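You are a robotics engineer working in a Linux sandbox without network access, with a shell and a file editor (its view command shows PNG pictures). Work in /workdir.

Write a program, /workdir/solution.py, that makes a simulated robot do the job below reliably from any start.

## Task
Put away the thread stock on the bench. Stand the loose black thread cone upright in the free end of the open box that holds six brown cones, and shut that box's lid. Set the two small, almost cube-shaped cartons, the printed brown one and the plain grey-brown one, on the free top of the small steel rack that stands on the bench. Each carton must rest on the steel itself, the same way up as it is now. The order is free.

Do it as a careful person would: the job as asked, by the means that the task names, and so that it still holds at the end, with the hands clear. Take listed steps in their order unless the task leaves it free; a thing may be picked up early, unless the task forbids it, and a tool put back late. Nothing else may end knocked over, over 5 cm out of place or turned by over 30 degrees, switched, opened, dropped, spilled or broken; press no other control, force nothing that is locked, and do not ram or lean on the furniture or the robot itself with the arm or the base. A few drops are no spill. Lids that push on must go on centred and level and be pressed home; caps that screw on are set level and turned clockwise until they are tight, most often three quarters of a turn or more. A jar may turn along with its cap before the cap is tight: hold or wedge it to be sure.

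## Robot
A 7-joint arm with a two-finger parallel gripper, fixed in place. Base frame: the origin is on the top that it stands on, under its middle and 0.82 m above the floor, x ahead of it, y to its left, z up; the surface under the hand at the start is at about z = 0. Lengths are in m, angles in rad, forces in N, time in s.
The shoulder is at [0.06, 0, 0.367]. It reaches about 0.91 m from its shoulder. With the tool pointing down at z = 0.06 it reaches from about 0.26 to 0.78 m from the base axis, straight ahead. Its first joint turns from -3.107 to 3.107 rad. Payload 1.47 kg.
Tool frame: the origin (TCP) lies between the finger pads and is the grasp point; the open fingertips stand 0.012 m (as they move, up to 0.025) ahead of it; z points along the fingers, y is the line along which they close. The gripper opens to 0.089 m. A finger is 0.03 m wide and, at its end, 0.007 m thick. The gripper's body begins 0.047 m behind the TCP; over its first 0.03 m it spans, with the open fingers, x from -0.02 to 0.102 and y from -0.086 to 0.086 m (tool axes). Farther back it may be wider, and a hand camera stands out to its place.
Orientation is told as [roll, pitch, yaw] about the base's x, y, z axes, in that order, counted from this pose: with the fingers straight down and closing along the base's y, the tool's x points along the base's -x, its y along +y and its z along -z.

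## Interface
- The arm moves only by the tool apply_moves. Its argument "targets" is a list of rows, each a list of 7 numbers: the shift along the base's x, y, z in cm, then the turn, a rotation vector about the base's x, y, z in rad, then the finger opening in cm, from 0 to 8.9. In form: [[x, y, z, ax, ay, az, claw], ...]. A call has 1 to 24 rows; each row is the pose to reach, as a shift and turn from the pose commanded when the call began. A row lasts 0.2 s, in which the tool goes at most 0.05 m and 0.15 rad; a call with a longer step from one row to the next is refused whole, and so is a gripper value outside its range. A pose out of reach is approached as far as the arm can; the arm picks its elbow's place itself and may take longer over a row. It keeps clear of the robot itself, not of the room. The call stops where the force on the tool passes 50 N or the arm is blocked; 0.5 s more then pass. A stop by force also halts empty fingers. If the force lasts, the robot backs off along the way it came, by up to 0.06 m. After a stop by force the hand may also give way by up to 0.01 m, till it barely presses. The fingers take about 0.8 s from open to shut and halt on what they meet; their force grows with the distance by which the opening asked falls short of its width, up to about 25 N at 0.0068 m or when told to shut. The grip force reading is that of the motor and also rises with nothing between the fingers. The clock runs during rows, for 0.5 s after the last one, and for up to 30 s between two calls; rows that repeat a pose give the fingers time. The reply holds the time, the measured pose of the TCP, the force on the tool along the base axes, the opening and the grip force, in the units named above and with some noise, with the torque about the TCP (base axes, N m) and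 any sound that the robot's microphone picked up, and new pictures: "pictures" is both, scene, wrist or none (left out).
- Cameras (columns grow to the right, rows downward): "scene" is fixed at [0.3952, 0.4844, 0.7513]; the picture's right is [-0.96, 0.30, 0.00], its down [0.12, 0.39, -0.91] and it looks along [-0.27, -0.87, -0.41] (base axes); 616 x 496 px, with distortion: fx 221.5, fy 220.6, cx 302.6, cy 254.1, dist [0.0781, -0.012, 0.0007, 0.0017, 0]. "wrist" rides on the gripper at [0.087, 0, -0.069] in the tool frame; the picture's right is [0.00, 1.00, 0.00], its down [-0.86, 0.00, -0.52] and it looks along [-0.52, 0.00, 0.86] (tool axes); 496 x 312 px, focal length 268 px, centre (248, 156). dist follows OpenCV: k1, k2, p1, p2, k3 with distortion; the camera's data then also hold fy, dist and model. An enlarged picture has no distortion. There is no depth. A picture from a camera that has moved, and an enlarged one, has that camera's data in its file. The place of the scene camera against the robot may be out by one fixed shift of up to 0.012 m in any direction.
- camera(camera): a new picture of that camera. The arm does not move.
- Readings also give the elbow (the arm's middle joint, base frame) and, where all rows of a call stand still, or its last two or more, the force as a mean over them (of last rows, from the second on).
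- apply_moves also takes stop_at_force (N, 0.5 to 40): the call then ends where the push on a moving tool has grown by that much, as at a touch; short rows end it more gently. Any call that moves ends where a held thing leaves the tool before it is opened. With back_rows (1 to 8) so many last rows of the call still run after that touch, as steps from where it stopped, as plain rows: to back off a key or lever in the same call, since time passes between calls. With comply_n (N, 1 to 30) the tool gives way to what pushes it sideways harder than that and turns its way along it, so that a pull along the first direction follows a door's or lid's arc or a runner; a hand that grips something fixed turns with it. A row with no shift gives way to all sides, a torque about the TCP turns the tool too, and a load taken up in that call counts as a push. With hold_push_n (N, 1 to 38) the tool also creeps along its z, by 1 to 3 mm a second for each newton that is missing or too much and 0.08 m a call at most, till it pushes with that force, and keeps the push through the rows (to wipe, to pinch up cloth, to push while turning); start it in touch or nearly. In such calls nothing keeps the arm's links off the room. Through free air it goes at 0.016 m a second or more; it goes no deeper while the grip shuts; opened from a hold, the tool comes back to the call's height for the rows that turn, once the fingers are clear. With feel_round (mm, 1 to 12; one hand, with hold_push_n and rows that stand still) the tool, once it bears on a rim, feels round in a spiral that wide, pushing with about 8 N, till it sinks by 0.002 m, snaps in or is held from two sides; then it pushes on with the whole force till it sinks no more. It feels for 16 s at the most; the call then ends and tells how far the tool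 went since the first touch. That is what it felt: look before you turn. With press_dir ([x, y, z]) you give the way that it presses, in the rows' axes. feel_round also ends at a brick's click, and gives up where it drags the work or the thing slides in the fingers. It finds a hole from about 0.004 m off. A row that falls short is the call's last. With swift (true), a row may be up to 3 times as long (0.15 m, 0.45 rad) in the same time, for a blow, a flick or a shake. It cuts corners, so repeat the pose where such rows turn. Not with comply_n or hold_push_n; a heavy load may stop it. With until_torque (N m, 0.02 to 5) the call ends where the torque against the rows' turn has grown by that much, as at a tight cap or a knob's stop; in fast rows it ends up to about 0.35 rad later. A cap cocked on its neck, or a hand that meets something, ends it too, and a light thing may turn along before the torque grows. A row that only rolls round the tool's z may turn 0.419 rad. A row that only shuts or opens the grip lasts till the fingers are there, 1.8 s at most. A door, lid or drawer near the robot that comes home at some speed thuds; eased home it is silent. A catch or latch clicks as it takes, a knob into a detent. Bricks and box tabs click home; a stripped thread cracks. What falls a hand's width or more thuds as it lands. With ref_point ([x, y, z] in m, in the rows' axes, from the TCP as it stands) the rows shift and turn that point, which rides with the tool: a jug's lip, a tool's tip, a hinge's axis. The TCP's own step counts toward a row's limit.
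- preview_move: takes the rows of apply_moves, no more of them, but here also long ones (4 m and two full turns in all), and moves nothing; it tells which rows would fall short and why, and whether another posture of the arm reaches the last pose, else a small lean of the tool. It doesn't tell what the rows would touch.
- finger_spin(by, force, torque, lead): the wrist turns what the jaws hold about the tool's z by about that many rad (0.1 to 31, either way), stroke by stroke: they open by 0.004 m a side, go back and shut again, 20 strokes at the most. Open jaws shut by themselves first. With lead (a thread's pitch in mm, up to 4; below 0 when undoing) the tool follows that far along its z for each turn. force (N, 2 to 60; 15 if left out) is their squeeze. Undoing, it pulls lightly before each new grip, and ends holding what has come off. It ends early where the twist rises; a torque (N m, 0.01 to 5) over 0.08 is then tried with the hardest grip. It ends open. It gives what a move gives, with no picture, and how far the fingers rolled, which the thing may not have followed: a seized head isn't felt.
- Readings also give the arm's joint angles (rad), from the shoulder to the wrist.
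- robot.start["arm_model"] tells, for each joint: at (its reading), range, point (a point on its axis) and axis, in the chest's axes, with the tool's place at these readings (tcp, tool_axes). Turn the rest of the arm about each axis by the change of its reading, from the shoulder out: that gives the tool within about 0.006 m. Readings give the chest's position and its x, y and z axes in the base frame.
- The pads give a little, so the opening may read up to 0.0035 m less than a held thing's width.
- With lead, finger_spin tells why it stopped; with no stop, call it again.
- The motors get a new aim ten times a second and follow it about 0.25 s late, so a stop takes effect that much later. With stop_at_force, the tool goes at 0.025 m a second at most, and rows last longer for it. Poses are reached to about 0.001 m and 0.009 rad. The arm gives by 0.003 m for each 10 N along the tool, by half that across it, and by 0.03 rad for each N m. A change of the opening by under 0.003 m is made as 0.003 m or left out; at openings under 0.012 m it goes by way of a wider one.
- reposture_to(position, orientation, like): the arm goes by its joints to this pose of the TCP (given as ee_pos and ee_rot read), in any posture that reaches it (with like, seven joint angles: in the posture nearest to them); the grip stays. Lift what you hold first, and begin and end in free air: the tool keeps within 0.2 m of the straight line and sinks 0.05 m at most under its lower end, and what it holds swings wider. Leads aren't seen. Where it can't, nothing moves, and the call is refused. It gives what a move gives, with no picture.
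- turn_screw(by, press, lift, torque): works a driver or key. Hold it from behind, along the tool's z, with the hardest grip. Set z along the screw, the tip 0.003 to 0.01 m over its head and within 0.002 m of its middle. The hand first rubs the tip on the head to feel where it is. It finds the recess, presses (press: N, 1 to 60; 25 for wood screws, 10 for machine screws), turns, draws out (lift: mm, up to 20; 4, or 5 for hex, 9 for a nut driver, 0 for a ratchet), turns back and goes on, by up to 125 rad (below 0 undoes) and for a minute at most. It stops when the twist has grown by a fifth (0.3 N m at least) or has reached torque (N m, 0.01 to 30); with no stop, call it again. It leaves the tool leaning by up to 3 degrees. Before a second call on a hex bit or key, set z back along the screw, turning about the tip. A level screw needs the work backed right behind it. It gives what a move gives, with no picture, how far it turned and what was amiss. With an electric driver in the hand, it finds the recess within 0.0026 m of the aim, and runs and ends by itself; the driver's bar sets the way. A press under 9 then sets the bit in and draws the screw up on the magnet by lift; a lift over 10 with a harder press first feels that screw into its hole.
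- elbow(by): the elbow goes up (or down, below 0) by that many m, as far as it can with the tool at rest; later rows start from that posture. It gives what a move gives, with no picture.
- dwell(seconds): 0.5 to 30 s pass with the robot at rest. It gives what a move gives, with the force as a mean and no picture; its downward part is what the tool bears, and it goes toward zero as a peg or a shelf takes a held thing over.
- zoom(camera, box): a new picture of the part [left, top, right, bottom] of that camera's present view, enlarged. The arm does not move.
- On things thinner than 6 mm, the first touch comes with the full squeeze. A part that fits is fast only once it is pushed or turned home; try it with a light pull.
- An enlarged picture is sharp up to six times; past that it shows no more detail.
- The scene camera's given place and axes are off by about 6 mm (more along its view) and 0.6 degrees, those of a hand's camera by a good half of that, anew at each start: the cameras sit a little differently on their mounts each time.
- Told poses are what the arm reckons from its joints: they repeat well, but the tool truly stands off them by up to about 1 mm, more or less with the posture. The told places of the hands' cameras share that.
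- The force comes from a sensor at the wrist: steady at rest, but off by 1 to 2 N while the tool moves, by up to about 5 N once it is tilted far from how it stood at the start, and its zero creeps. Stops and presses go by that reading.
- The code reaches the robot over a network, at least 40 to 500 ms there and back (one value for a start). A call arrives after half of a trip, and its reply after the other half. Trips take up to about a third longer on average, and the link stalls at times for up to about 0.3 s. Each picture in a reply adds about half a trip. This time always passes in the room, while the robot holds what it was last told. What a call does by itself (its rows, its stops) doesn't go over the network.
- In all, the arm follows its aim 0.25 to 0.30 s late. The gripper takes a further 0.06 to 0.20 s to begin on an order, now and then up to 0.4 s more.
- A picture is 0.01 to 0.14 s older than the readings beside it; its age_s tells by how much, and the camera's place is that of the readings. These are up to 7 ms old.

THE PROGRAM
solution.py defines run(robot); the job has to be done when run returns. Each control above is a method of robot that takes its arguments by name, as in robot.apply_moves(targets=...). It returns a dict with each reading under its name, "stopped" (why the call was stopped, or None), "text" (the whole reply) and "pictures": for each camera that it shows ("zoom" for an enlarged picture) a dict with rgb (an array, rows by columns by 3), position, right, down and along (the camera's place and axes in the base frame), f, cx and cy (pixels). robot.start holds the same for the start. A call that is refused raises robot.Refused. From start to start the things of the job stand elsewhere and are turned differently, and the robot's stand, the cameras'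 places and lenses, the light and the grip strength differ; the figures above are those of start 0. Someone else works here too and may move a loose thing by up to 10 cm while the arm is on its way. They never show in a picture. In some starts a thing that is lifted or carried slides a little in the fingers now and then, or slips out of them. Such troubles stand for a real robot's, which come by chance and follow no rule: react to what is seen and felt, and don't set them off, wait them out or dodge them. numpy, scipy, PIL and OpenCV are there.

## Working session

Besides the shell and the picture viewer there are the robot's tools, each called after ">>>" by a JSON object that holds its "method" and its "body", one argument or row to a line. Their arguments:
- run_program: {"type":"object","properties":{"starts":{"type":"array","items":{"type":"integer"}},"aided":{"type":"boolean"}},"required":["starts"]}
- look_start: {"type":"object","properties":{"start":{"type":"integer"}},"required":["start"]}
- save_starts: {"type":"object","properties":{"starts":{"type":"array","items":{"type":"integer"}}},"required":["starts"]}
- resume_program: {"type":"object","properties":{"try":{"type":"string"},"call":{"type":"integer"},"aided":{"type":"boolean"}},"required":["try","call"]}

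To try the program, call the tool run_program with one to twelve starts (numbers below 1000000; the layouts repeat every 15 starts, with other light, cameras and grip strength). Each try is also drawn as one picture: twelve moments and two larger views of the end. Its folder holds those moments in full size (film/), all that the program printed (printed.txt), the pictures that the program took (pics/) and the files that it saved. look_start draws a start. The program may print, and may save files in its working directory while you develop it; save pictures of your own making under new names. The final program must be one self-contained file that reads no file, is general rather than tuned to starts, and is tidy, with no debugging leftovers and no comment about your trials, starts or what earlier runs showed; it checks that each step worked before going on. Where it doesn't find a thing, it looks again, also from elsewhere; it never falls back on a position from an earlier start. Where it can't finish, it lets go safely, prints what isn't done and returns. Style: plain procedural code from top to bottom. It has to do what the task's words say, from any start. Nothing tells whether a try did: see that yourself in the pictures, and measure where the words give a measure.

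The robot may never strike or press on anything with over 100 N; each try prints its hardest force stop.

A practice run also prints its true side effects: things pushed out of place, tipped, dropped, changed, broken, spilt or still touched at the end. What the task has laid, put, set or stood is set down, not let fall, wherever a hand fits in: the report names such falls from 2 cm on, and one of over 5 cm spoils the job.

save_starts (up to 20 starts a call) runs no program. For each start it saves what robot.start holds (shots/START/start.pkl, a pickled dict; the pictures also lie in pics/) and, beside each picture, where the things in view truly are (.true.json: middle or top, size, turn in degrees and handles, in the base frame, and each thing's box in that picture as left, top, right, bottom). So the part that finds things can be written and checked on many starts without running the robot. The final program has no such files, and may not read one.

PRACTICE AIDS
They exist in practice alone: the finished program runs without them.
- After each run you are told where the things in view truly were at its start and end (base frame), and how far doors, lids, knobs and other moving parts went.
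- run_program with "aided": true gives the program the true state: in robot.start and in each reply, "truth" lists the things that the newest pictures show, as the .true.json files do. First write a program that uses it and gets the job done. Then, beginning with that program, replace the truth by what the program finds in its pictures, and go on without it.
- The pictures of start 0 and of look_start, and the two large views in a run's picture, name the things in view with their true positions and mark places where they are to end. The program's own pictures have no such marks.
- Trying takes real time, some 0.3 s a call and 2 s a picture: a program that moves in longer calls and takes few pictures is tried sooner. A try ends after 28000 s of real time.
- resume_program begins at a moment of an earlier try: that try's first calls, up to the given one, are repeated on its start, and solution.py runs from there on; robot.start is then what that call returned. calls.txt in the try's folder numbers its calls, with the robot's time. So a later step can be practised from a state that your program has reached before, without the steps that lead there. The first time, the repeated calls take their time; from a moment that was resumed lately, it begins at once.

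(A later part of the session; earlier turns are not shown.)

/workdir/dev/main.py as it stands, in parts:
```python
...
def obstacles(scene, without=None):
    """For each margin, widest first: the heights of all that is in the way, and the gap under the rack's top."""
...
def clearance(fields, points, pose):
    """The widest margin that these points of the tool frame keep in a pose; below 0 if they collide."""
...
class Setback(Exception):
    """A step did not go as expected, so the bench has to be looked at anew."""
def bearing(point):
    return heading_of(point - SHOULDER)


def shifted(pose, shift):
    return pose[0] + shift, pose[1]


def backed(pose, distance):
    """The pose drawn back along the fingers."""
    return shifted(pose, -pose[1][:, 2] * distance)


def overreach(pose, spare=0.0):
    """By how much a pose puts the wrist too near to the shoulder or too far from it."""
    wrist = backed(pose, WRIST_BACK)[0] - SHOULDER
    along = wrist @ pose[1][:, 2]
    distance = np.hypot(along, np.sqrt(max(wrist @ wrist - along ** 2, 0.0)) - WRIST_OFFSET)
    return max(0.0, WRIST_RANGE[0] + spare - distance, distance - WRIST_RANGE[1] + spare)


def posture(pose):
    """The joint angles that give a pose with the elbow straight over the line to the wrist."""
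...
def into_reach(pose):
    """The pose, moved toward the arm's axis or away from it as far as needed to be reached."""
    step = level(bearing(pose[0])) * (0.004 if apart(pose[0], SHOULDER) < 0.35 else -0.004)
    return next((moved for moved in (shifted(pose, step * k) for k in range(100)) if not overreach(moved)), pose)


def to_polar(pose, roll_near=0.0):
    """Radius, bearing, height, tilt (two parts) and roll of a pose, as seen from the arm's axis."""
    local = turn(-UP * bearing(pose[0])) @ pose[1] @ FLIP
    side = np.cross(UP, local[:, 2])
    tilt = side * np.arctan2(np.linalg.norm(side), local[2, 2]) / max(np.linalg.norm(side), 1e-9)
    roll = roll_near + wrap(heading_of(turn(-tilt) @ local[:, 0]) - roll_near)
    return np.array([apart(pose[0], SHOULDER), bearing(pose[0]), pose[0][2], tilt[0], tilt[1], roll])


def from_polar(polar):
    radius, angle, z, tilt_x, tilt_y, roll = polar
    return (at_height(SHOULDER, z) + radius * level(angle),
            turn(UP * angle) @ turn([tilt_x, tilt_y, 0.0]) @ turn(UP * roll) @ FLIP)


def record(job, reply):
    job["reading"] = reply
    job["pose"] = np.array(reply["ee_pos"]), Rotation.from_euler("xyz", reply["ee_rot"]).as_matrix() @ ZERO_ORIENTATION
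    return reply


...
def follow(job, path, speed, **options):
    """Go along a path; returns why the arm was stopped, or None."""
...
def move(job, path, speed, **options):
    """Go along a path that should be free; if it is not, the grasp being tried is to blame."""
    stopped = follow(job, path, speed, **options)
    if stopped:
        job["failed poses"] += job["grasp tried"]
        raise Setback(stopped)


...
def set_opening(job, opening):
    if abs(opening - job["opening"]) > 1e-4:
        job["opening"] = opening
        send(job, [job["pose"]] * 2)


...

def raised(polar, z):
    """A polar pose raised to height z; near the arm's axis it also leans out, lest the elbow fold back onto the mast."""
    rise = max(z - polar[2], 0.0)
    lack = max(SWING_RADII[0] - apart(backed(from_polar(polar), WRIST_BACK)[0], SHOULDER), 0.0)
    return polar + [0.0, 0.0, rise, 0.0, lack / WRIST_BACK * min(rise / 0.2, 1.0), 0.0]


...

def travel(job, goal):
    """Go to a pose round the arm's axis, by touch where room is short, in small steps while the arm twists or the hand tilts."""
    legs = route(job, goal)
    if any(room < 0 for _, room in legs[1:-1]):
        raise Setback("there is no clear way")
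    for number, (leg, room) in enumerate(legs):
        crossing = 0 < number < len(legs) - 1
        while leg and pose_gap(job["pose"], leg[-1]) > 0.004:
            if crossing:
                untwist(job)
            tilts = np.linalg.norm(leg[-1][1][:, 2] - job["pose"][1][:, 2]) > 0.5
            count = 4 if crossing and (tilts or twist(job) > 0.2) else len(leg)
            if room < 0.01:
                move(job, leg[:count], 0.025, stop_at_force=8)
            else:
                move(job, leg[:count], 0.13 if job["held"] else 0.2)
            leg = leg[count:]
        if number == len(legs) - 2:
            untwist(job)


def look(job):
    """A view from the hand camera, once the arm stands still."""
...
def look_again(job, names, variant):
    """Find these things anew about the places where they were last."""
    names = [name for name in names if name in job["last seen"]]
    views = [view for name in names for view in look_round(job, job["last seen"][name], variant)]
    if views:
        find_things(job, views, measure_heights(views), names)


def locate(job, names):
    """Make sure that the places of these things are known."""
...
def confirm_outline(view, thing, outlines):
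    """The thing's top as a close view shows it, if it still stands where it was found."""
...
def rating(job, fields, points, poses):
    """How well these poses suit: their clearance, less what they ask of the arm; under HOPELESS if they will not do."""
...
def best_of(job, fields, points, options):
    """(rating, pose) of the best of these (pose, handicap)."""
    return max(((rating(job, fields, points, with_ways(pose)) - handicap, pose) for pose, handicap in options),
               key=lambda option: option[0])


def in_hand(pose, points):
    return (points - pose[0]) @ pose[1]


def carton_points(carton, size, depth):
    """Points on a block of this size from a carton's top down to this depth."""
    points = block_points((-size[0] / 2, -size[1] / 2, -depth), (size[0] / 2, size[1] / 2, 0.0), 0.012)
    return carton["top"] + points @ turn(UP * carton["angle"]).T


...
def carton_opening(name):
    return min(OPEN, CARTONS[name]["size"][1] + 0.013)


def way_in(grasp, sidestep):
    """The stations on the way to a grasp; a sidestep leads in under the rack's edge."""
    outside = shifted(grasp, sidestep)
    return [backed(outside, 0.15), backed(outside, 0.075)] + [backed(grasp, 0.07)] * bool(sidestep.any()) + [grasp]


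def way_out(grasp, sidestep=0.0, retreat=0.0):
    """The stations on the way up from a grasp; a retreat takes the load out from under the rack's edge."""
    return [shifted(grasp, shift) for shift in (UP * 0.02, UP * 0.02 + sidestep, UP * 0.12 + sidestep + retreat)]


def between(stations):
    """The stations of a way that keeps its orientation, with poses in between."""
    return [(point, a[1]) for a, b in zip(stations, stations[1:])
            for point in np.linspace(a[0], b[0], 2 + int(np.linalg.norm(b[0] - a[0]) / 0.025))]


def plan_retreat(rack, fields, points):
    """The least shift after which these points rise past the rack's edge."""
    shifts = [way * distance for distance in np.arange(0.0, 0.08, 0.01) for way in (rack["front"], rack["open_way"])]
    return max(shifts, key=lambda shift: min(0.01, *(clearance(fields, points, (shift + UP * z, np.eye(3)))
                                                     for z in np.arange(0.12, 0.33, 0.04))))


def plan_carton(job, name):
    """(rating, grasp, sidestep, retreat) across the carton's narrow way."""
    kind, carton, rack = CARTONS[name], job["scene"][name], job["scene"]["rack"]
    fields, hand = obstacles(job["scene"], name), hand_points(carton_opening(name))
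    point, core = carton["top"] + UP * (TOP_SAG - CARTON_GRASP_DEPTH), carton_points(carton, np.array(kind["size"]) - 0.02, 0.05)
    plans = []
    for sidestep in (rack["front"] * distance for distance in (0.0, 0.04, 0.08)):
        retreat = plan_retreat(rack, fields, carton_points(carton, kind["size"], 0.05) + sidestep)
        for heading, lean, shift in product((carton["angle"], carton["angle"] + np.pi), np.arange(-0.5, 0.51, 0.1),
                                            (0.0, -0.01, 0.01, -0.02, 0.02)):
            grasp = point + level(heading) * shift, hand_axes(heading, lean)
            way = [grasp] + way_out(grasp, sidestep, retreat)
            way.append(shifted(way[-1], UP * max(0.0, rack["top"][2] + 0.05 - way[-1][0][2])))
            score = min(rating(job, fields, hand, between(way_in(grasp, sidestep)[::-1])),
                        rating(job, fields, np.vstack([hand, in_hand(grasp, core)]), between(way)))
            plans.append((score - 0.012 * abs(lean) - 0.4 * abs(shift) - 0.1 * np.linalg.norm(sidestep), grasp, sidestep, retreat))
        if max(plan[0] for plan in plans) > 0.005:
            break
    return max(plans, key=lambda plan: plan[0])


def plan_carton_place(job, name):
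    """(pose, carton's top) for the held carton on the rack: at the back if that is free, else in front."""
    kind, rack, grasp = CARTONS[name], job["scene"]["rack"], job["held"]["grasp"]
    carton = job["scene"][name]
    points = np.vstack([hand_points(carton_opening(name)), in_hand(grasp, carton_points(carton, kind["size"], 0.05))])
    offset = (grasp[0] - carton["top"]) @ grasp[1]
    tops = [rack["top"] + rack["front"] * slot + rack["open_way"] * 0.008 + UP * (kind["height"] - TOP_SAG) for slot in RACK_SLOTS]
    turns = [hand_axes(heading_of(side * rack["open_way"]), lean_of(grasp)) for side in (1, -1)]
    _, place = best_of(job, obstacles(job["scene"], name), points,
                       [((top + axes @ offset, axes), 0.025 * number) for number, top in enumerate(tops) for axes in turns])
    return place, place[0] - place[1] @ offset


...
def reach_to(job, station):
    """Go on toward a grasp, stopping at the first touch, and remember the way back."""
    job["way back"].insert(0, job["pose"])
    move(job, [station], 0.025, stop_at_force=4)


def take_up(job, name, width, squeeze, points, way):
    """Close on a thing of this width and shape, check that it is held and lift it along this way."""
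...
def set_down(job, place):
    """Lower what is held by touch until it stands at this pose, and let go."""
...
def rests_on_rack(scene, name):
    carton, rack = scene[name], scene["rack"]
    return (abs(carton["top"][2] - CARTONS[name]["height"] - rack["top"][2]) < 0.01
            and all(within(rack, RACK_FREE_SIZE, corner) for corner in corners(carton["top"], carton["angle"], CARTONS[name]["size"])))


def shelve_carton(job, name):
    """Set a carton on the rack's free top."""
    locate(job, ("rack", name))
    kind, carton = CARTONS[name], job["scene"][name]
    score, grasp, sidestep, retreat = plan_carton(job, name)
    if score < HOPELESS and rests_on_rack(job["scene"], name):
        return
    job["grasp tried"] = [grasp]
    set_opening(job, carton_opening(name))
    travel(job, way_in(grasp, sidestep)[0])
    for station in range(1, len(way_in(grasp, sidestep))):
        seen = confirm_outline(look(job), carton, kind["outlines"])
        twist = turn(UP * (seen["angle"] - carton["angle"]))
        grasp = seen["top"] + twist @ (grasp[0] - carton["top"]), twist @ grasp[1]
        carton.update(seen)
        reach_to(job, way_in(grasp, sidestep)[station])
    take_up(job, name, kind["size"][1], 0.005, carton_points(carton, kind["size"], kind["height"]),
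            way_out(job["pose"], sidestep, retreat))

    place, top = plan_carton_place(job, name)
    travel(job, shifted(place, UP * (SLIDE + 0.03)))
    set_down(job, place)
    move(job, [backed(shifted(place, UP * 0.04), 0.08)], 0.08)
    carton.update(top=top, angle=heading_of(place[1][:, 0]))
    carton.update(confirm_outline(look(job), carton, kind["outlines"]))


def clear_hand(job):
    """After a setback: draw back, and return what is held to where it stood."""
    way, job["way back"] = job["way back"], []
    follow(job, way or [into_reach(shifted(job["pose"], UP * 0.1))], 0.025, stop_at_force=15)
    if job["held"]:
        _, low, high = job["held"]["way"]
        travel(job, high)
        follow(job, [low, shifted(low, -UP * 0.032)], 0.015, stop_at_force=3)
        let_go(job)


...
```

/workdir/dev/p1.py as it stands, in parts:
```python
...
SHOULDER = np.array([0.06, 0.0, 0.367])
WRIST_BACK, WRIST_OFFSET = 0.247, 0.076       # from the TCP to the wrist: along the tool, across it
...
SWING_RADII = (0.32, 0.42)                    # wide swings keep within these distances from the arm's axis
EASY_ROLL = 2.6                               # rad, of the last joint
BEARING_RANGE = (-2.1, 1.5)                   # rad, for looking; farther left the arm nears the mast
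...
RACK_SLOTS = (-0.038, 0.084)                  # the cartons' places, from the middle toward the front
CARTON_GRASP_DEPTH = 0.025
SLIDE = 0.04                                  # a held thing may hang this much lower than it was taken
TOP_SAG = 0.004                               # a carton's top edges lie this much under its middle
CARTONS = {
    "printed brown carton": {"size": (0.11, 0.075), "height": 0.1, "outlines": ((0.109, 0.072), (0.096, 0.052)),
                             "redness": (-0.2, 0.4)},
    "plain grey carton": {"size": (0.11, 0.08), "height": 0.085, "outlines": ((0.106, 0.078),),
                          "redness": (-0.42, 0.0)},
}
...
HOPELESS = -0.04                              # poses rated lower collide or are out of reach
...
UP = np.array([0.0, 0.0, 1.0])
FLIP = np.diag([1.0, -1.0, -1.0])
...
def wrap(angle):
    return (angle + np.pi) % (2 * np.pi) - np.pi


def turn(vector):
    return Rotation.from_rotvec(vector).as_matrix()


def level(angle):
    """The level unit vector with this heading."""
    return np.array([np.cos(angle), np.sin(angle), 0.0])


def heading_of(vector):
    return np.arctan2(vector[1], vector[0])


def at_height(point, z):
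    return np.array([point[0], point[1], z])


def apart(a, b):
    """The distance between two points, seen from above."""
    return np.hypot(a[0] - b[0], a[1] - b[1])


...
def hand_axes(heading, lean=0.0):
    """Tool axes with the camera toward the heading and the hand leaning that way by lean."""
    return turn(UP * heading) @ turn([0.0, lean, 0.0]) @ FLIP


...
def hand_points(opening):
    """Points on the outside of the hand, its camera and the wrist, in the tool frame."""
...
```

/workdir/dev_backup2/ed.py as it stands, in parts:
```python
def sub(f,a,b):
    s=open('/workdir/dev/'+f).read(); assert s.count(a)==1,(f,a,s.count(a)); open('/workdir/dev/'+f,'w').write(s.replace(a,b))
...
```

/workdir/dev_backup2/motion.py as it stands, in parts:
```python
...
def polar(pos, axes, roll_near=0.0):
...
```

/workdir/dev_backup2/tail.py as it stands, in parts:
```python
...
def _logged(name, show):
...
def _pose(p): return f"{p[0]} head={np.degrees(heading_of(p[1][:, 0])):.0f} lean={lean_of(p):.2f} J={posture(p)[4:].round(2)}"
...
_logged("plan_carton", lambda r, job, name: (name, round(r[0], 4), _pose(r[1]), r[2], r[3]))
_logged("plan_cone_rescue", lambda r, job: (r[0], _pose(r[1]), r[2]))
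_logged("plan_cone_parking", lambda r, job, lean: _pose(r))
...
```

```bash
cd /workdir/dev; cp main.py main_old.py; python3 - <<'E'
from ed import *
between('p4.py','def to_polar','def record', '''def to_polar(pose, roll_near=0.0):
    """Radius, bearing, height and roll of a pose as seen from the arm's axis, and its tilt about its own axes."""
    back = -pose[1][:, 2]
    side = np.cross(UP, back)
    tilt = side * np.arctan2(np.linalg.norm(side), back[2]) / max(np.linalg.norm(side), 1e-9)
    heading = heading_of(turn(-tilt) @ pose[1][:, 0])
    roll = roll_near + wrap(heading - bearing(pose[0]) - roll_near)
    return np.array([apart(pose[0], SHOULDER), bearing(pose[0]), pose[0][2], roll, *(turn(-UP * heading) @ tilt)[:2]])


def from_polar(polar):
    radius, angle, z, roll, tilt_x, tilt_y = polar
    return at_height(SHOULDER, z) + radius * level(angle), turn(UP * (angle + roll)) @ turn([tilt_x, tilt_y, 0.0]) @ FLIP


''')
between('p4.py','def raised','def travel', '''def cramping(pose):
    """By how much the wrist is too near the arm's axis to rise without the elbow folding back onto the mast."""
    return max(FOLD_RADIUS - apart(backed(pose, WRIST_BACK)[0], SHOULDER), 0.0)


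def raised(polar, z, may_lean):
    """A polar pose raised to height z and, if it may, leant outward against cramping."""
    rise = max(z - polar[2], 0.0)
    lean = may_lean * cramping(from_polar(polar)) / WRIST_BACK * min(rise / 0.15, 1.0)
    return polar + [0.0, 0.0, rise, 0.0, lean * np.sin(polar[3]), lean * np.cos(polar[3])]


def legs_at(start, end, z, swings, may_lean):
    """The way between two polar poses that crosses over at height z: rise, draw in, swing, reach out, sink."""
    inner = [raised(np.append(np.clip(polar[0], *SWING_RADII), polar[1:]), z, False) for polar in (start, end)]
    stations = [start, raised(start, z, may_lean), *np.linspace(*inner, swings and swings + 1), raised(end, z, may_lean), end]
    return [[into_reach(from_polar(polar)) for polar in np.linspace(a, b, 16)] for a, b in zip(stations, stations[1:])]


def surroundings(job):
    """What is in the way of the hand, and the points of the hand with its load."""
    held = job["held"]
    return (obstacles(job["scene"], held and held["name"]),
            np.vstack([hand_points(job["opening"])] + ([held["points"]] if held else [])))


def route(job, goal):
    """The legs of the lowest way to a pose that leaves enough room, each with its clearance; a load stays level."""
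    start, end = to_polar(job["pose"], -job["reading"]["joint angles"][6]), to_polar(goal, -posture(goal)[6])
    fields, points = surroundings(job)
    needed = int(np.ceil(abs(end[1] - start[1]) / 0.6))
    for swings in (0, 1) if needed < 2 else (needed,):
        ways = []
        for z in np.arange(min(start[2], end[2], 0.59), 0.6, 0.02):
            legs = legs_at(start, end, z, swings, not job["held"])
            lack = max(min(0.014, clearance(fields, points, shifted(pose, UP * 0.6))) - clearance(fields, points, pose)
                       for leg in legs[1:-1] for pose in leg)
            ways.append((lack, legs))
            if lack <= 0:
                break
        legs = min(ways, key=lambda way: way[0])[1]
        legs[-1].append(goal)
        rooms = [min(clearance(fields, points, pose) for pose in leg) for leg in legs]
        if min(rooms[1:-1]) >= 0:
            return list(zip(legs, rooms))
    raise Setback("there is no clear way")


''')
sub('p4.py','''    if any(room < 0 for _, room in legs[1:-1]):
        raise Setback("there is no clear way")
''','')
sub('p1.py','''EASY_ROLL = 2.6 ''','''FOLD_RADIUS = 0.3                             # with the wrist nearer to that axis, the elbow folds far back
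EASY_ROLL = 2.6 ''')

# cartons
between('p5.py','def way_out','def between', '''def way_out(grasp, sidestep=0.0, retreat=0.0):
    """The stations on the way up from a grasp, short if it is high already; a retreat leads out from under the rack's edge."""
    lift = 0.12 if grasp[0][2] < 0.25 else SLIDE + 0.025
    return [shifted(grasp, shift) for shift in (UP * 0.02, UP * 0.02 + sidestep, UP * lift + sidestep + retreat)]


''')
between('p5.py','def plan_carton(job','def plan_carton_place', '''def carton_holds(carton, leans=(0.0,), shifts=(0.0,), depths=(CARTON_GRASP_DEPTH,), cants=(0.0,)):
    """(pose, handicap) of holds across a carton's narrow way; the best are upright, in its middle and deep."""
    return [((carton["top"] + level(heading) * shift + UP * (TOP_SAG - depth), turn(level(heading) * cant) @ hand_axes(heading, lean)),
             0.012 * abs(lean) + 0.4 * abs(shift) + 0.4 * (CARTON_GRASP_DEPTH - depth) + 0.06 * abs(cant))
            for heading, lean, shift, depth, cant in product(carton["angle"] + np.array([0, np.pi]), leans, shifts, depths, cants)]


def plan_carton(job, name):
    """(rating, grasp, sidestep, retreat) for lifting a carton."""
    kind, carton, rack = CARTONS[name], job["scene"][name], job["scene"]["rack"]
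    fields, hand = obstacles(job["scene"], name), hand_points(carton_opening(name))
    core, plans = carton_points(carton, np.array(kind["size"]) - 0.02, 0.05), []
    for sidestep in np.outer(SIDESTEPS, rack["front"]):
        retreat = plan_retreat(rack, fields, carton_points(carton, kind["size"], 0.05) + sidestep)
        for grasp, handicap in carton_holds(carton, np.arange(-0.5, 0.51, 0.1), np.arange(-0.02, 0.021, 0.01)):
            way = [grasp] + way_out(grasp, sidestep, retreat)
            way.append(shifted(way[-1], UP * max(0.0, rack["top"][2] + 0.05 - way[-1][0][2])))
            score = min(rating(job, fields, hand, between(way_in(grasp, sidestep)[::-1])),
                        rating(job, fields, np.vstack([hand, in_hand(grasp, core)]), between(way)))
            plans.append((score - handicap - 0.1 * np.linalg.norm(sidestep), grasp, sidestep, retreat))
        if max(plan[0] for plan in plans) > 0.005:
            break
    return max(plans, key=lambda plan: plan[0])


def plan_carton_drag(job, name):
    """(rating, pinch, sidestep, shift) for a carton in a nook: any light hold, and a way along the bench to more room."""
    carton, rack = job["scene"][name], job["scene"]["rack"]
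    fields, hand = obstacles(job["scene"], name), hand_points(carton_opening(name))
    holds = carton_holds(carton, np.arange(-0.75, 0.76, 0.15), np.arange(-0.048, 0.049, 0.016), (0.0, 0.012), np.arange(-0.2, 0.21, 0.1))
    score, pinch, sidestep = max(
        ((rating(job, fields, hand, between(way_in(pinch, sidestep)[::-1])) - handicap / 4, pinch, sidestep)
         for pinch, handicap in holds if clearance(fields, hand, pinch) >= 0 for sidestep in np.outer(SIDESTEPS, rack["front"])),
        key=lambda plan: plan[0], default=(-1.0, holds[0][0], None))
    load = np.vstack([hand, in_hand(pinch, carton_points(carton, np.array(CARTONS[name]["size"]) - 0.008, 0.05))])
    drags = []
    for shift in (level(angle) * distance for angle in np.arange(24) * np.pi / 12 for distance in (0.02, 0.04, 0.07, 0.1)):
        end = shifted(pinch, shift)
        dragging = min(rating(job, fields, load, between([pinch, end])[1:]), rating(job, fields, hand, between([end, backed(end, 0.1)])))
        lifting, _ = best_of(job, fields, hand, carton_holds(carton | {"top": carton["top"] + shift}, (0.0, -0.3, 0.3)))
        drags.append((2 * min(dragging, 0.0) + lifting - 0.05 * np.linalg.norm(shift), shift))
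    dragging, shift = max(drags, key=lambda drag: drag[0])
    return min(score, dragging / 2), pinch, sidestep, shift


''')
sub('p5.py','''                       [((top + axes @ offset, axes), 0.025 * number) for number, top in enumerate(tops) for axes in turns])''',
'''                       [((top + axes @ offset, axes), 0.025 * number + 0.002 * np.linalg.norm(axes - grasp[1]))
                        for number, top in enumerate(tops) for axes in turns])''')
sub('p1.py','''CARTON_GRASP_DEPTH = 0.025
''','''CARTON_GRASP_DEPTH = 0.025
SIDESTEPS = (0.0, 0.04, 0.08)                 # how far in under the rack's edge a grasp may lead
''')
between('p5.py','def shelve_carton','def clear_hand', '''def reach_carton(job, name, grasp, sidestep):
    """Bring the open fingers round a carton, correcting the grasp by close views."""
    carton, job["grasp tried"] = job["scene"][name], [grasp]
    set_opening(job, carton_opening(name))
    travel(job, way_in(grasp, sidestep)[0])
    for station in range(1, len(way_in(grasp, sidestep))):
        seen = confirm_outline(look(job), carton, CARTONS[name]["outlines"])
        correction = turn(UP * (seen["angle"] - carton["angle"]))
        grasp = seen["top"] + correction @ (grasp[0] - carton["top"]), correction @ grasp[1]
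        carton.update(seen)
        reach_to(job, way_in(grasp, sidestep)[station])


def drag_carton(job, name):
    """Draw a carton out of a nook along the bench, if any hold reaches it, and find it again."""
    score, pinch, sidestep, shift = plan_carton_drag(job, name)
    if score > HOPELESS:
        reach_carton(job, name, pinch, sidestep)
        set_opening(job, CARTONS[name]["size"][1] - CARTON_SQUEEZE)
        follow(job, [shifted(job["pose"], shift + UP * 0.002)], 0.025, stop_at_force=8)
        job["way back"], job["last seen"][name] = [], job["pose"][0]
        set_opening(job, carton_opening(name))
        move(job, [backed(job["pose"], 0.1)], 0.025, stop_at_force=8)
        look_again(job, (name,), 0)
        locate(job, (name,))


def leave_nook(job):
    """Carry the load aside, low and level, to where it can rise without cramping the arm."""
    fields, points = surroundings(job)
    room = min(0.01, clearance(fields, points, shifted(job["pose"], UP * 0.02)))
    for distance, angle in product(np.arange(0.02, 0.3, 0.02), np.arange(24) * np.pi / 12):
        way = [shifted(job["pose"], UP * 0.02), shifted(job["pose"], UP * 0.02 + level(angle) * distance)]
        if not cramping(way[1]) and all(clearance(fields, points, pose) >= room >= 0 and not overreach(pose)
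                                        for pose in between(way + [shifted(way[1], UP * 0.2)])):
            move(job, way, 0.13)
            return


def shelve_carton(job, name):
    """Set a carton on the rack's free top."""
    scene, kind = job["scene"], CARTONS[name]
    locate(job, ("rack", name))
    score, grasp, sidestep, retreat = plan_carton(job, name)
    if score < HOPELESS:
        if rests_on_rack(scene, name):
            return
        drag_carton(job, name)
        _, grasp, sidestep, retreat = plan_carton(job, name)
    carton = scene[name]
    reach_carton(job, name, grasp, sidestep)
    take_up(job, name, kind["size"][1], CARTON_SQUEEZE, carton_points(carton, kind["size"], kind["height"]),
            way_out(job["pose"], sidestep, retreat))
    if cramping(job["pose"]) > 0.015:
        leave_nook(job)

    place, top = plan_carton_place(job, name)
    travel(job, shifted(place, UP * (SLIDE + 0.025)))
    set_down(job, place)
    move(job, [backed(shifted(place, UP * 0.04), 0.08)], 0.08)
    carton.update(top=top, angle=heading_of(place[1][:, 0]))
    carton.update(confirm_outline(look(job), carton, kind["outlines"]))


''')
sub('p1.py','CARTON_GRASP_DEPTH = 0.025\n','CARTON_GRASP_DEPTH, CARTON_SQUEEZE = 0.025, 0.005\n')
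sub('p5.py','''way or [into_reach(shifted(job["pose"], UP * 0.1))], 0.025''','''way or [into_reach(shifted(job["pose"], UP * (0.03 if job["held"] else 0.1)))], 0.025''')
sub('tail.py','''_logged("plan_cone_rescue"''','''_logged("plan_carton_drag", lambda r, job, name: (name, round(r[0], 4), _pose(r[1]), r[1][1][2].round(2), r[2], r[3]))
_logged("leave_nook", lambda r, job: job["pose"][0])
_logged("plan_cone_rescue"''')
E
sh build.sh; cd ..; cat > dev/d23.py <<'E'
# old against new interpolation on logged empty-hand travels
import sys,glob,re,ast; sys.path.insert(0,'dev')
import numpy as np, main as N, main_old as O
from scipy.spatial.transform import Rotation
def pose(l):
    m=re.search(r'pos=(\[.*?\]) rot=(\[.*?\]).*J=(\[.*?\])',l); p,r,J=(ast.literal_eval(m[k]) for k in (1,2,3))
    return (np.array(p),Rotation.from_euler('xyz',r).as_matrix()@N.ZERO_ORIENTATION),J
def stats(legs):
    P=[p for l in legs for p in l[::3]]; J=np.array([N.posture(p) for p in P])
    return np.array([J[:,5].min(),abs(J[:,4]).max(),abs(J[:,6]).max(),(-N.UPPER_ARM*np.sin(J[:,1]+N.UPPER_ARM_SKEW)).max()])
for d in sys.argv[1:]:
    L=open(d+'/log.txt').read().split('\n'); idx=[i for i,l in enumerate(L) if l.startswith('> route')]
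    for i in idx:
        a=[l for l in L[:i] if l.startswith('  [')][-1]; j=i+1
        while j<len(L) and not L[j].startswith('>'): j+=1
        seg=[l for l in L[i:j] if l.startswith('  [')]
        if not seg: continue
        (p0,J0),(p1,J1)=pose(a),pose(seg[-1]); z=float(re.search(r'float64\((.*?)\)',L[i])[1])
        s,e=O.to_polar(p0,-J0[6]),O.to_polar(p1,-J1[6]); so=stats(O.legs_at(s,e,z))
        s,e=N.to_polar(p0,-J0[6]),N.to_polar(p1,-J1[6]); n=int(np.ceil(abs(e[1]-s[1])/0.6)); sn=stats(N.legs_at(s,e,z,n if n>1 else 0,True))
        assert np.allclose(N.from_polar(s)[1],p0[1],atol=1e-6)
        if sn[0]<min(so[0]-0.1,0.5) or sn[1]>max(so[1]+0.2,1.0) or sn[2]>max(so[2]+0.1,2.7) or sn[3]>max(so[3]+0.01,0.14): print(d[5:],a[2:8],p0[0].round(2),p1[0].round(2),so.round(2),sn.round(2))
E
timeout 550 python3 dev/d23.py runs/026_start6[6-9] runs/026_start7[0-3] runs/019_start4[89] runs/023_start6[34]
```

```text
1478 main.py
026_start66 [24] t [0.09 0.42 0.55] [0.08 0.28 0.55] [1.75 0.4  1.83 0.1 ] [1.32 0.4  1.83 0.15]
026_start67 [26] t [0.09 0.42 0.55] [0.08 0.28 0.55] [1.75 0.39 1.83 0.1 ] [1.32 0.39 1.83 0.15]
026_start67 [49] t [ 0.31 -0.13  0.55] [ 0.28 -0.36  0.55] [1.75 0.4  1.83 0.1 ] [1.32 0.4  1.83 0.15]
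026_start67 [65] t [0.47 0.08 0.55] [0.34 0.05 0.55] [1.74 0.4  1.83 0.1 ] [1.31 0.4  1.83 0.15]
026_start68 [34] t [0.29 0.35 0.55] [0.21 0.24 0.55] [1.75 0.4  1.83 0.1 ] [1.32 0.4  1.83 0.15]
026_start68 [62] t [ 0.08 -0.28  0.55] [-0.14 -0.37  0.55] [1.74 0.4  1.83 0.1 ] [1.32 0.4  1.83 0.15]
026_start68 [77] t [ 0.33 -0.32  0.55] [ 0.24 -0.21  0.55] [1.74 0.4  1.83 0.1 ] [1.32 0.4  1.83 0.15]
026_start68 [93] t [-0.07 -0.25  0.55] [ 0.32 -0.26  0.4 ] [1.35 0.47 2.15 0.1 ] [1.28 0.47 2.15 0.15]
026_start68 [170]  [ 0.22 -0.21  0.46] [ 0.2  -0.26  0.55] [1.71 0.38 2.36 0.11] [1.51 0.38 2.36 0.18]
026_start69 [30] t [0.39 0.26 0.55] [0.28 0.17 0.55] [1.74 0.39 1.83 0.1 ] [1.32 0.39 1.83 0.15]
026_start69 [58] t [-0.01 -0.27  0.55] [-0.14 -0.37  0.55] [1.75 0.4  1.83 0.1 ] [1.32 0.4  1.83 0.15]
026_start69 [75] t [ 0.33 -0.32  0.55] [ 0.24 -0.21  0.55] [1.74 0.4  1.83 0.1 ] [1.31 0.4  1.83 0.15]
026_start69 [93] t [-0.07 -0.25  0.55] [ 0.32 -0.26  0.4 ] [1.35 0.47 2.15 0.1 ] [1.28 0.47 2.15 0.16]
026_start70 [32] t [0.18 0.4  0.55] [0.14 0.27 0.55] [1.74 0.4  1.83 0.1 ] [1.31 0.4  1.83 0.15]
026_start70 [76] t [ 0.33 -0.32  0.55] [ 0.24 -0.21  0.55] [1.75 0.4  1.83 0.1 ] [1.31 0.4  1.83 0.15]
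026_start70 [94] t [-0.07 -0.25  0.55] [ 0.32 -0.26  0.4 ] [1.35 0.47 2.15 0.1 ] [1.28 0.47 2.15 0.15]
026_start70 [165]  [ 0.16 -0.23  0.22] [ 0.13 -0.29  0.42] [0.88 0.36 2.36 0.14] [0.88 0.38 2.36 0.22]
026_start71 [31] t [0.31 0.34 0.55] [0.23 0.22 0.55] [1.74 0.4  1.83 0.1 ] [1.32 0.4  1.83 0.15]
026_start71 [58] t [ 0.06 -0.28  0.55] [-0.14 -0.37  0.55] [1.74 0.4  1.83 0.1 ] [1.31 0.4  1.83 0.15]
026_start71 [73] t [ 0.33 -0.32  0.55] [ 0.24 -0.21  0.55] [1.74 0.39 1.83 0.1 ] [1.32 0.39 1.83 0.15]
026_start71 [89] t [-0.07 -0.25  0.55] [ 0.32 -0.26  0.4 ] [1.35 0.47 2.15 0.1 ] [1.28 0.47 2.15 0.16]
026_start72 [18] t [ 0.44 -0.19  0.55] [ 0.31 -0.13  0.55] [1.74 0.4  1.83 0.1 ] [1.31 0.4  1.83 0.15]
026_start72 [39] t [-0.08 -0.24  0.55] [ 0.27 -0.25  0.4 ] [1.41 0.46 2.17 0.1 ] [1.31 0.46 2.17 0.17]
026_start73 [25] t [0.48 0.01 0.55] [0.34 0.01 0.55] [1.75 0.4  1.83 0.1 ] [1.32 0.4  1.83 0.15]
019_start48 [29] t [0.09 0.42 0.55] [0.08 0.28 0.55] [1.74 0.4  1.83 0.1 ] [1.32 0.4  1.83 0.15]
019_start49 [19] t [0.09 0.42 0.55] [0.08 0.28 0.55] [1.74 0.39 1.83 0.1 ] [1.32 0.39 1.83 0.15]
023_start63 [15] t [0.09 0.42 0.55] [0.08 0.28 0.55] [1.74 0.4  1.83 0.1 ] [1.31 0.4  1.83 0.15]
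023_start63 [137]  [0.07 0.84 0.19] [0.11 0.6  0.14] [ 0.28  0.88  2.28 -0.24] [ 0.28  1.12  2.28 -0.24]
023_start63 [147]  [0.11 0.6  0.14] [0.26 0.42 0.4 ] [ 1.18  0.88  2.28 -0.04] [0.47 0.88 2.28 0.01]
023_start64 [22] t [0.09 0.42 0.55] [0.08 0.28 0.55] [1.74 0.39 1.83 0.1 ] [1.32 0.39 1.83 0.15]
023_start64 [180]  [0.1  0.81 0.15] [0.1  0.57 0.22] [ 0.29  0.85  1.6  -0.16] [ 0.11  0.91  1.6  -0.16]
023_start64 [227]  [0.09 0.55 0.15] [0.1  0.53 0.11] [ 0.62  1.02  2.51 -0.18] [ 0.11  1.42  2.51 -0.15]
023_start64 [235]  [0.1  0.53 0.11] [0.25 0.35 0.4 ] [1.22 1.02 2.51 0.03] [0.33 1.05 2.51 0.09]
```

```bash
cd /workdir; ls dev; cat dev/build.sh; wc -l dev/p*.py; cat dev/p4.py
```

```text
build.sh
common.py
d1.py
d10.py
d11.py
d12.py
d13.py
d14.py
d15.py
d16.py
d17.py
d18.py
d19.py
d2.py
d20.py
d21.py
d22.py
d23.py
d3.py
d4.py
d5.py
d6.py
d7.py
d8.py
d9.py
droptest.py
ed.py
ev.py
hand.py
k1.py
lying.pkl
main.py
main_old.py
mc.py
mont.py
motion.py
mount12.npy
mount2.npy
mount3.npy
mount7.npy
p1.py
p2.py
p3.py
p4.py
p5.py
s0.pkl
s11.pkl
s12.pkl
s14.pkl
s2.pkl
s3.pkl
s7.pkl
scene0.pkl
scene11.pkl
scene12.pkl
scene2.pkl
scene3.pkl
scene7.pkl
sl.py
sm.py
t1.py
t2.py
t3.py
tail.py
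topple.py
vis0.py
vis1.py
vis2.py
cd /workdir/dev; cat p1.py p2.py p3.py p4.py p5.py > main.py
if [ "$1" = final ]; then cp main.py ../solution.py; else cat main.py tail.py > ../solution.py; fi
python3 -m pyflakes main.py 2>/dev/null; python3 -c "import ast;ast.parse(open('/workdir/solution.py').read())"; wc -l main.py
  290 dev/p1.py
  102 dev/p2.py
  244 dev/p3.py
  236 dev/p4.py
  606 dev/p5.py
 1478 total


# ---------------------------------------------------------------- moving

class Setback(Exception):
    """A step did not go as expected, so the bench has to be looked at anew."""


def bearing(point):
    return heading_of(point - SHOULDER)


def shifted(pose, shift):
    return pose[0] + shift, pose[1]


def backed(pose, distance):
    """The pose drawn back along the fingers."""
    return shifted(pose, -pose[1][:, 2] * distance)


def overreach(pose, spare=0.0):
    """By how much a pose puts the wrist too near to the shoulder or too far from it."""
    wrist = backed(pose, WRIST_BACK)[0] - SHOULDER
    along = wrist @ pose[1][:, 2]
    distance = np.hypot(along, np.sqrt(max(wrist @ wrist - along ** 2, 0.0)) - WRIST_OFFSET)
    return max(0.0, WRIST_RANGE[0] + spare - distance, distance - WRIST_RANGE[1] + spare)


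def posture(pose):
    """The joint angles that give a pose with the elbow straight over the line to the wrist."""
    x, y, z = pose[1].T
    rolls = np.linspace(-np.pi, np.pi, 241)
    offsets = np.outer(np.cos(rolls), x) - np.outer(np.sin(rolls), y)
    wrists = pose[0] - WRIST_BACK * z - WRIST_OFFSET * offsets - SHOULDER
    bearings, distances = np.arctan2(wrists[:, 1], wrists[:, 0]), np.linalg.norm(wrists, axis=1)
    rise, sink = (np.arccos(np.clip((a ** 2 + distances ** 2 - b ** 2) / (2 * a * distances), -1, 1))
                  for a, b in ((UPPER_ARM, FOREARM), (FOREARM, UPPER_ARM)))
    elevations = np.arcsin(wrists[:, 2] / distances)
    shoulders, slopes = np.pi / 2 - UPPER_ARM_SKEW - elevations - rise, elevations - sink - FOREARM_SKEW
    forearms = np.column_stack([np.cos(slopes) * np.cos(bearings), np.cos(slopes) * np.sin(bearings), np.sin(slopes)])
    hinges, lefts = np.cross(offsets, z), np.column_stack([-np.sin(bearings), np.cos(bearings), 0 * bearings])
    twists = np.arctan2((np.cross(lefts, hinges) * forearms).sum(1), (lefts * hinges).sum(1))
    bends = np.arctan2((forearms * offsets).sum(1), forearms @ z)
    k = np.argmin(abs((forearms * hinges).sum(1)) + 0.03 * abs(twists) + 0.1 * np.maximum(-bends, 0))
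    return np.array([bearings[k], shoulders[k], 0.0, np.pi / 2 - shoulders[k] - slopes[k], twists[k], bends[k], rolls[k]])


def into_reach(pose):
    """The pose, moved toward the arm's axis or away from it as far as needed to be reached."""
    step = level(bearing(pose[0])) * (0.004 if apart(pose[0], SHOULDER) < 0.35 else -0.004)
    return next((moved for moved in (shifted(pose, step * k) for k in range(100)) if not overreach(moved)), pose)


def to_polar(pose, roll_near=0.0):
    """Radius, bearing, height and roll of a pose as seen from the arm's axis, and its tilt about its own axes."""
    back = -pose[1][:, 2]
    side = np.cross(UP, back)
    tilt = side * np.arctan2(np.linalg.norm(side), back[2]) / max(np.linalg.norm(side), 1e-9)
    heading = heading_of(turn(-tilt) @ pose[1][:, 0])
    roll = roll_near + wrap(heading - bearing(pose[0]) - roll_near)
    return np.array([apart(pose[0], SHOULDER), bearing(pose[0]), pose[0][2], roll, *(turn(-UP * heading) @ tilt)[:2]])


def from_polar(polar):
    radius, angle, z, roll, tilt_x, tilt_y = polar
    return at_height(SHOULDER, z) + radius * level(angle), turn(UP * (angle + roll)) @ turn([tilt_x, tilt_y, 0.0]) @ FLIP


def record(job, reply):
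    job["reading"] = reply
    job["pose"] = np.array(reply["ee_pos"]), Rotation.from_euler("xyz", reply["ee_rot"]).as_matrix() @ ZERO_ORIENTATION
    return reply


def pose_gap(a, b):
    """How far two poses are apart; a turn counts as the way that it takes the camera."""
    return max(np.linalg.norm(a[0] - b[0]), 0.13 * np.linalg.norm(a[1] - b[1]))


def send(job, poses, **options):
    """One call that passes through these poses."""
    position, axes = job["pose"]
    rows = [[*((point - position) * 100), *Rotation.from_matrix(turned @ axes.T).as_rotvec(), job["opening"] * 100]
            for point, turned in poses]
    return record(job, job["robot"].apply_moves(targets=np.array(rows).tolist(), **options))


def paced(path, speed):
    """The path cut into rows of 0.2 s, with a soft start and end."""
    points = np.array([point for point, _ in path])
    turns = Rotation.from_matrix([axes for _, axes in path])
    times = np.cumsum(np.append(0, 1e-6 + np.maximum(np.linalg.norm(np.diff(points, axis=0), axis=1) / speed,
                                                     (turns[1:] * turns[:-1].inv()).magnitude() / 0.6)))
    shares = np.concatenate([[0.35], np.ones(int(np.ceil(times[-1] / 0.2))), [0.35]])
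    ticks = np.minimum(np.cumsum(shares) / shares.sum() * times[-1], times[-1])
    return list(zip(np.column_stack([np.interp(ticks, times, column) for column in points.T]),
                    Slerp(times, turns)(ticks).as_matrix()))


def follow(job, path, speed, **options):
    """Go along a path; returns why the arm was stopped, or None."""
    poses, hitches = paced([job["pose"]] + path, speed), 0
    while poses:
        rows = poses[:22]
        stopped = send(job, rows, **options)["stopped"]
        check_grip(job)
        if not stopped and np.linalg.norm(job["pose"][0] - rows[-1][0]) < 0.005:
            poses = poses[len(rows):]
            continue
        hitches += 1
        if stopped or hitches > 2:
            return stopped or "the arm fell short"
        reached = np.argmin([pose_gap(job["pose"], row) for row in rows])
        poses = paced([job["pose"]] + (poses[reached + 1:] or poses[-1:]), speed)
    return None


def move(job, path, speed, **options):
    """Go along a path that should be free; if it is not, the grasp being tried is to blame."""
    stopped = follow(job, path, speed, **options)
    if stopped:
        job["failed poses"] += job["grasp tried"]
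        raise Setback(stopped)


def feel_down(job, z, force):
    """Go straight down to height z at most; returns whether something was met."""
    return bool(follow(job, [(at_height(job["pose"][0], z), job["pose"][1])], 0.015, stop_at_force=force))


def set_opening(job, opening):
    if abs(opening - job["opening"]) > 1e-4:
        job["opening"] = opening
        send(job, [job["pose"]] * 2)


def check_grip(job):
    """Notice when the thing in the hand is gone."""
    held, reading = job["held"], job["reading"]
    if held and (reading["grip_force"] < 3 or reading["grip_width"] < held["least width"]):
        job["held"], job["last seen"][held["name"]] = None, job["pose"][0]
        raise Setback(f"the {held['name']} is not between the fingers")


def twist(job):
    return abs(job["reading"]["joint angles"][2])


def untwist(job):
    """Bring the elbow back upright; rows let it wander toward the joints' ends."""
    before = np.inf
    while 0.2 < twist(job) < before - 0.05:
        (position, axes), joints, before = job["pose"], np.array(job["reading"]["joint angles"]), twist(job)
        change = posture(job["pose"]) - joints
        joints = np.clip(joints + change * min(1.0, 0.6 / abs(change).max()), -3.0, 3.0)
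        orientation = Rotation.from_matrix(axes @ ZERO_ORIENTATION).as_euler("xyz")
        with suppress(job["robot"].Refused):
            record(job, job["robot"].reposture_to(position=position.tolist(), orientation=orientation.tolist(), like=joints.tolist()))
        check_grip(job)


def cramping(pose):
    """By how much the wrist is too near the arm's axis to rise without the elbow folding back onto the mast."""
    return max(FOLD_RADIUS - apart(backed(pose, WRIST_BACK)[0], SHOULDER), 0.0)


def raised(polar, z, may_lean):
    """A polar pose raised to height z and, if it may, leant outward against cramping."""
    rise = max(z - polar[2], 0.0)
    lean = may_lean * cramping(from_polar(polar)) / WRIST_BACK * min(rise / 0.15, 1.0)
    return polar + [0.0, 0.0, rise, 0.0, lean * np.sin(polar[3]), lean * np.cos(polar[3])]


def legs_at(start, end, z, swings, may_lean):
    """The way between two polar poses that crosses over at height z: rise, draw in, swing, reach out, sink."""
    inner = [raised(np.append(np.clip(polar[0], *SWING_RADII), polar[1:]), z, False) for polar in (start, end)]
    stations = [start, raised(start, z, may_lean), *np.linspace(*inner, swings and swings + 1), raised(end, z, may_lean), end]
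    return [[into_reach(from_polar(polar)) for polar in np.linspace(a, b, 16)] for a, b in zip(stations, stations[1:])]


def surroundings(job):
    """What is in the way of the hand, and the points of the hand with its load."""
    held = job["held"]
    return (obstacles(job["scene"], held and held["name"]),
            np.vstack([hand_points(job["opening"])] + ([held["points"]] if held else [])))


def route(job, goal):
    """The legs of the lowest way to a pose that leaves enough room, each with its clearance; a load stays level."""
    start, end = to_polar(job["pose"], -job["reading"]["joint angles"][6]), to_polar(goal, -posture(goal)[6])
    fields, points = surroundings(job)
    needed = int(np.ceil(abs(end[1] - start[1]) / 0.6))
    for swings in (0, 1) if needed < 2 else (needed,):
        ways = []
        for z in np.arange(min(start[2], end[2], 0.59), 0.6, 0.02):
            legs = legs_at(start, end, z, swings, not job["held"])
            lack = max(min(0.014, clearance(fields, points, shifted(pose, UP * 0.6))) - clearance(fields, points, pose)
                       for leg in legs[1:-1] for pose in leg)
            ways.append((lack, legs))
            if lack <= 0:
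                break
        legs = min(ways, key=lambda way: way[0])[1]
        legs[-1].append(goal)
        rooms = [min(clearance(fields, points, pose) for pose in leg) for leg in legs]
        if min(rooms[1:-1]) >= 0:
            return list(zip(legs, rooms))
    raise Setback("there is no clear way")


def travel(job, goal):
    """Go to a pose round the arm's axis, by touch where room is short, in small steps while the arm twists or the hand tilts."""
    legs = route(job, goal)
    for number, (leg, room) in enumerate(legs):
        crossing = 0 < number < len(legs) - 1
        while leg and pose_gap(job["pose"], leg[-1]) > 0.004:
            if crossing:
                untwist(job)
            tilts = np.linalg.norm(leg[-1][1][:, 2] - job["pose"][1][:, 2]) > 0.5
            count = 4 if crossing and (tilts or twist(job) > 0.2) else len(leg)
            if room < 0.01:
                move(job, leg[:count], 0.025, stop_at_force=8)
            else:
                move(job, leg[:count], 0.13 if job["held"] else 0.2)
            leg = leg[count:]
        if number == len(legs) - 2:
            untwist(job)


def look(job):
    """A view from the hand camera, once the arm stands still."""
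    picture = send(job, [job["pose"]], pictures="wrist")["pictures"]["wrist"]
    position, axes = job["pose"]
    hiding = [block_points(*block, 1.0) for block in finger_blocks(job["reading"]["grip_width"])]
    hiding += [job["held"]["points"]] if job["held"] else []
    return make_view(picture, job["mount"], [position + points @ axes.T for points in hiding])
```

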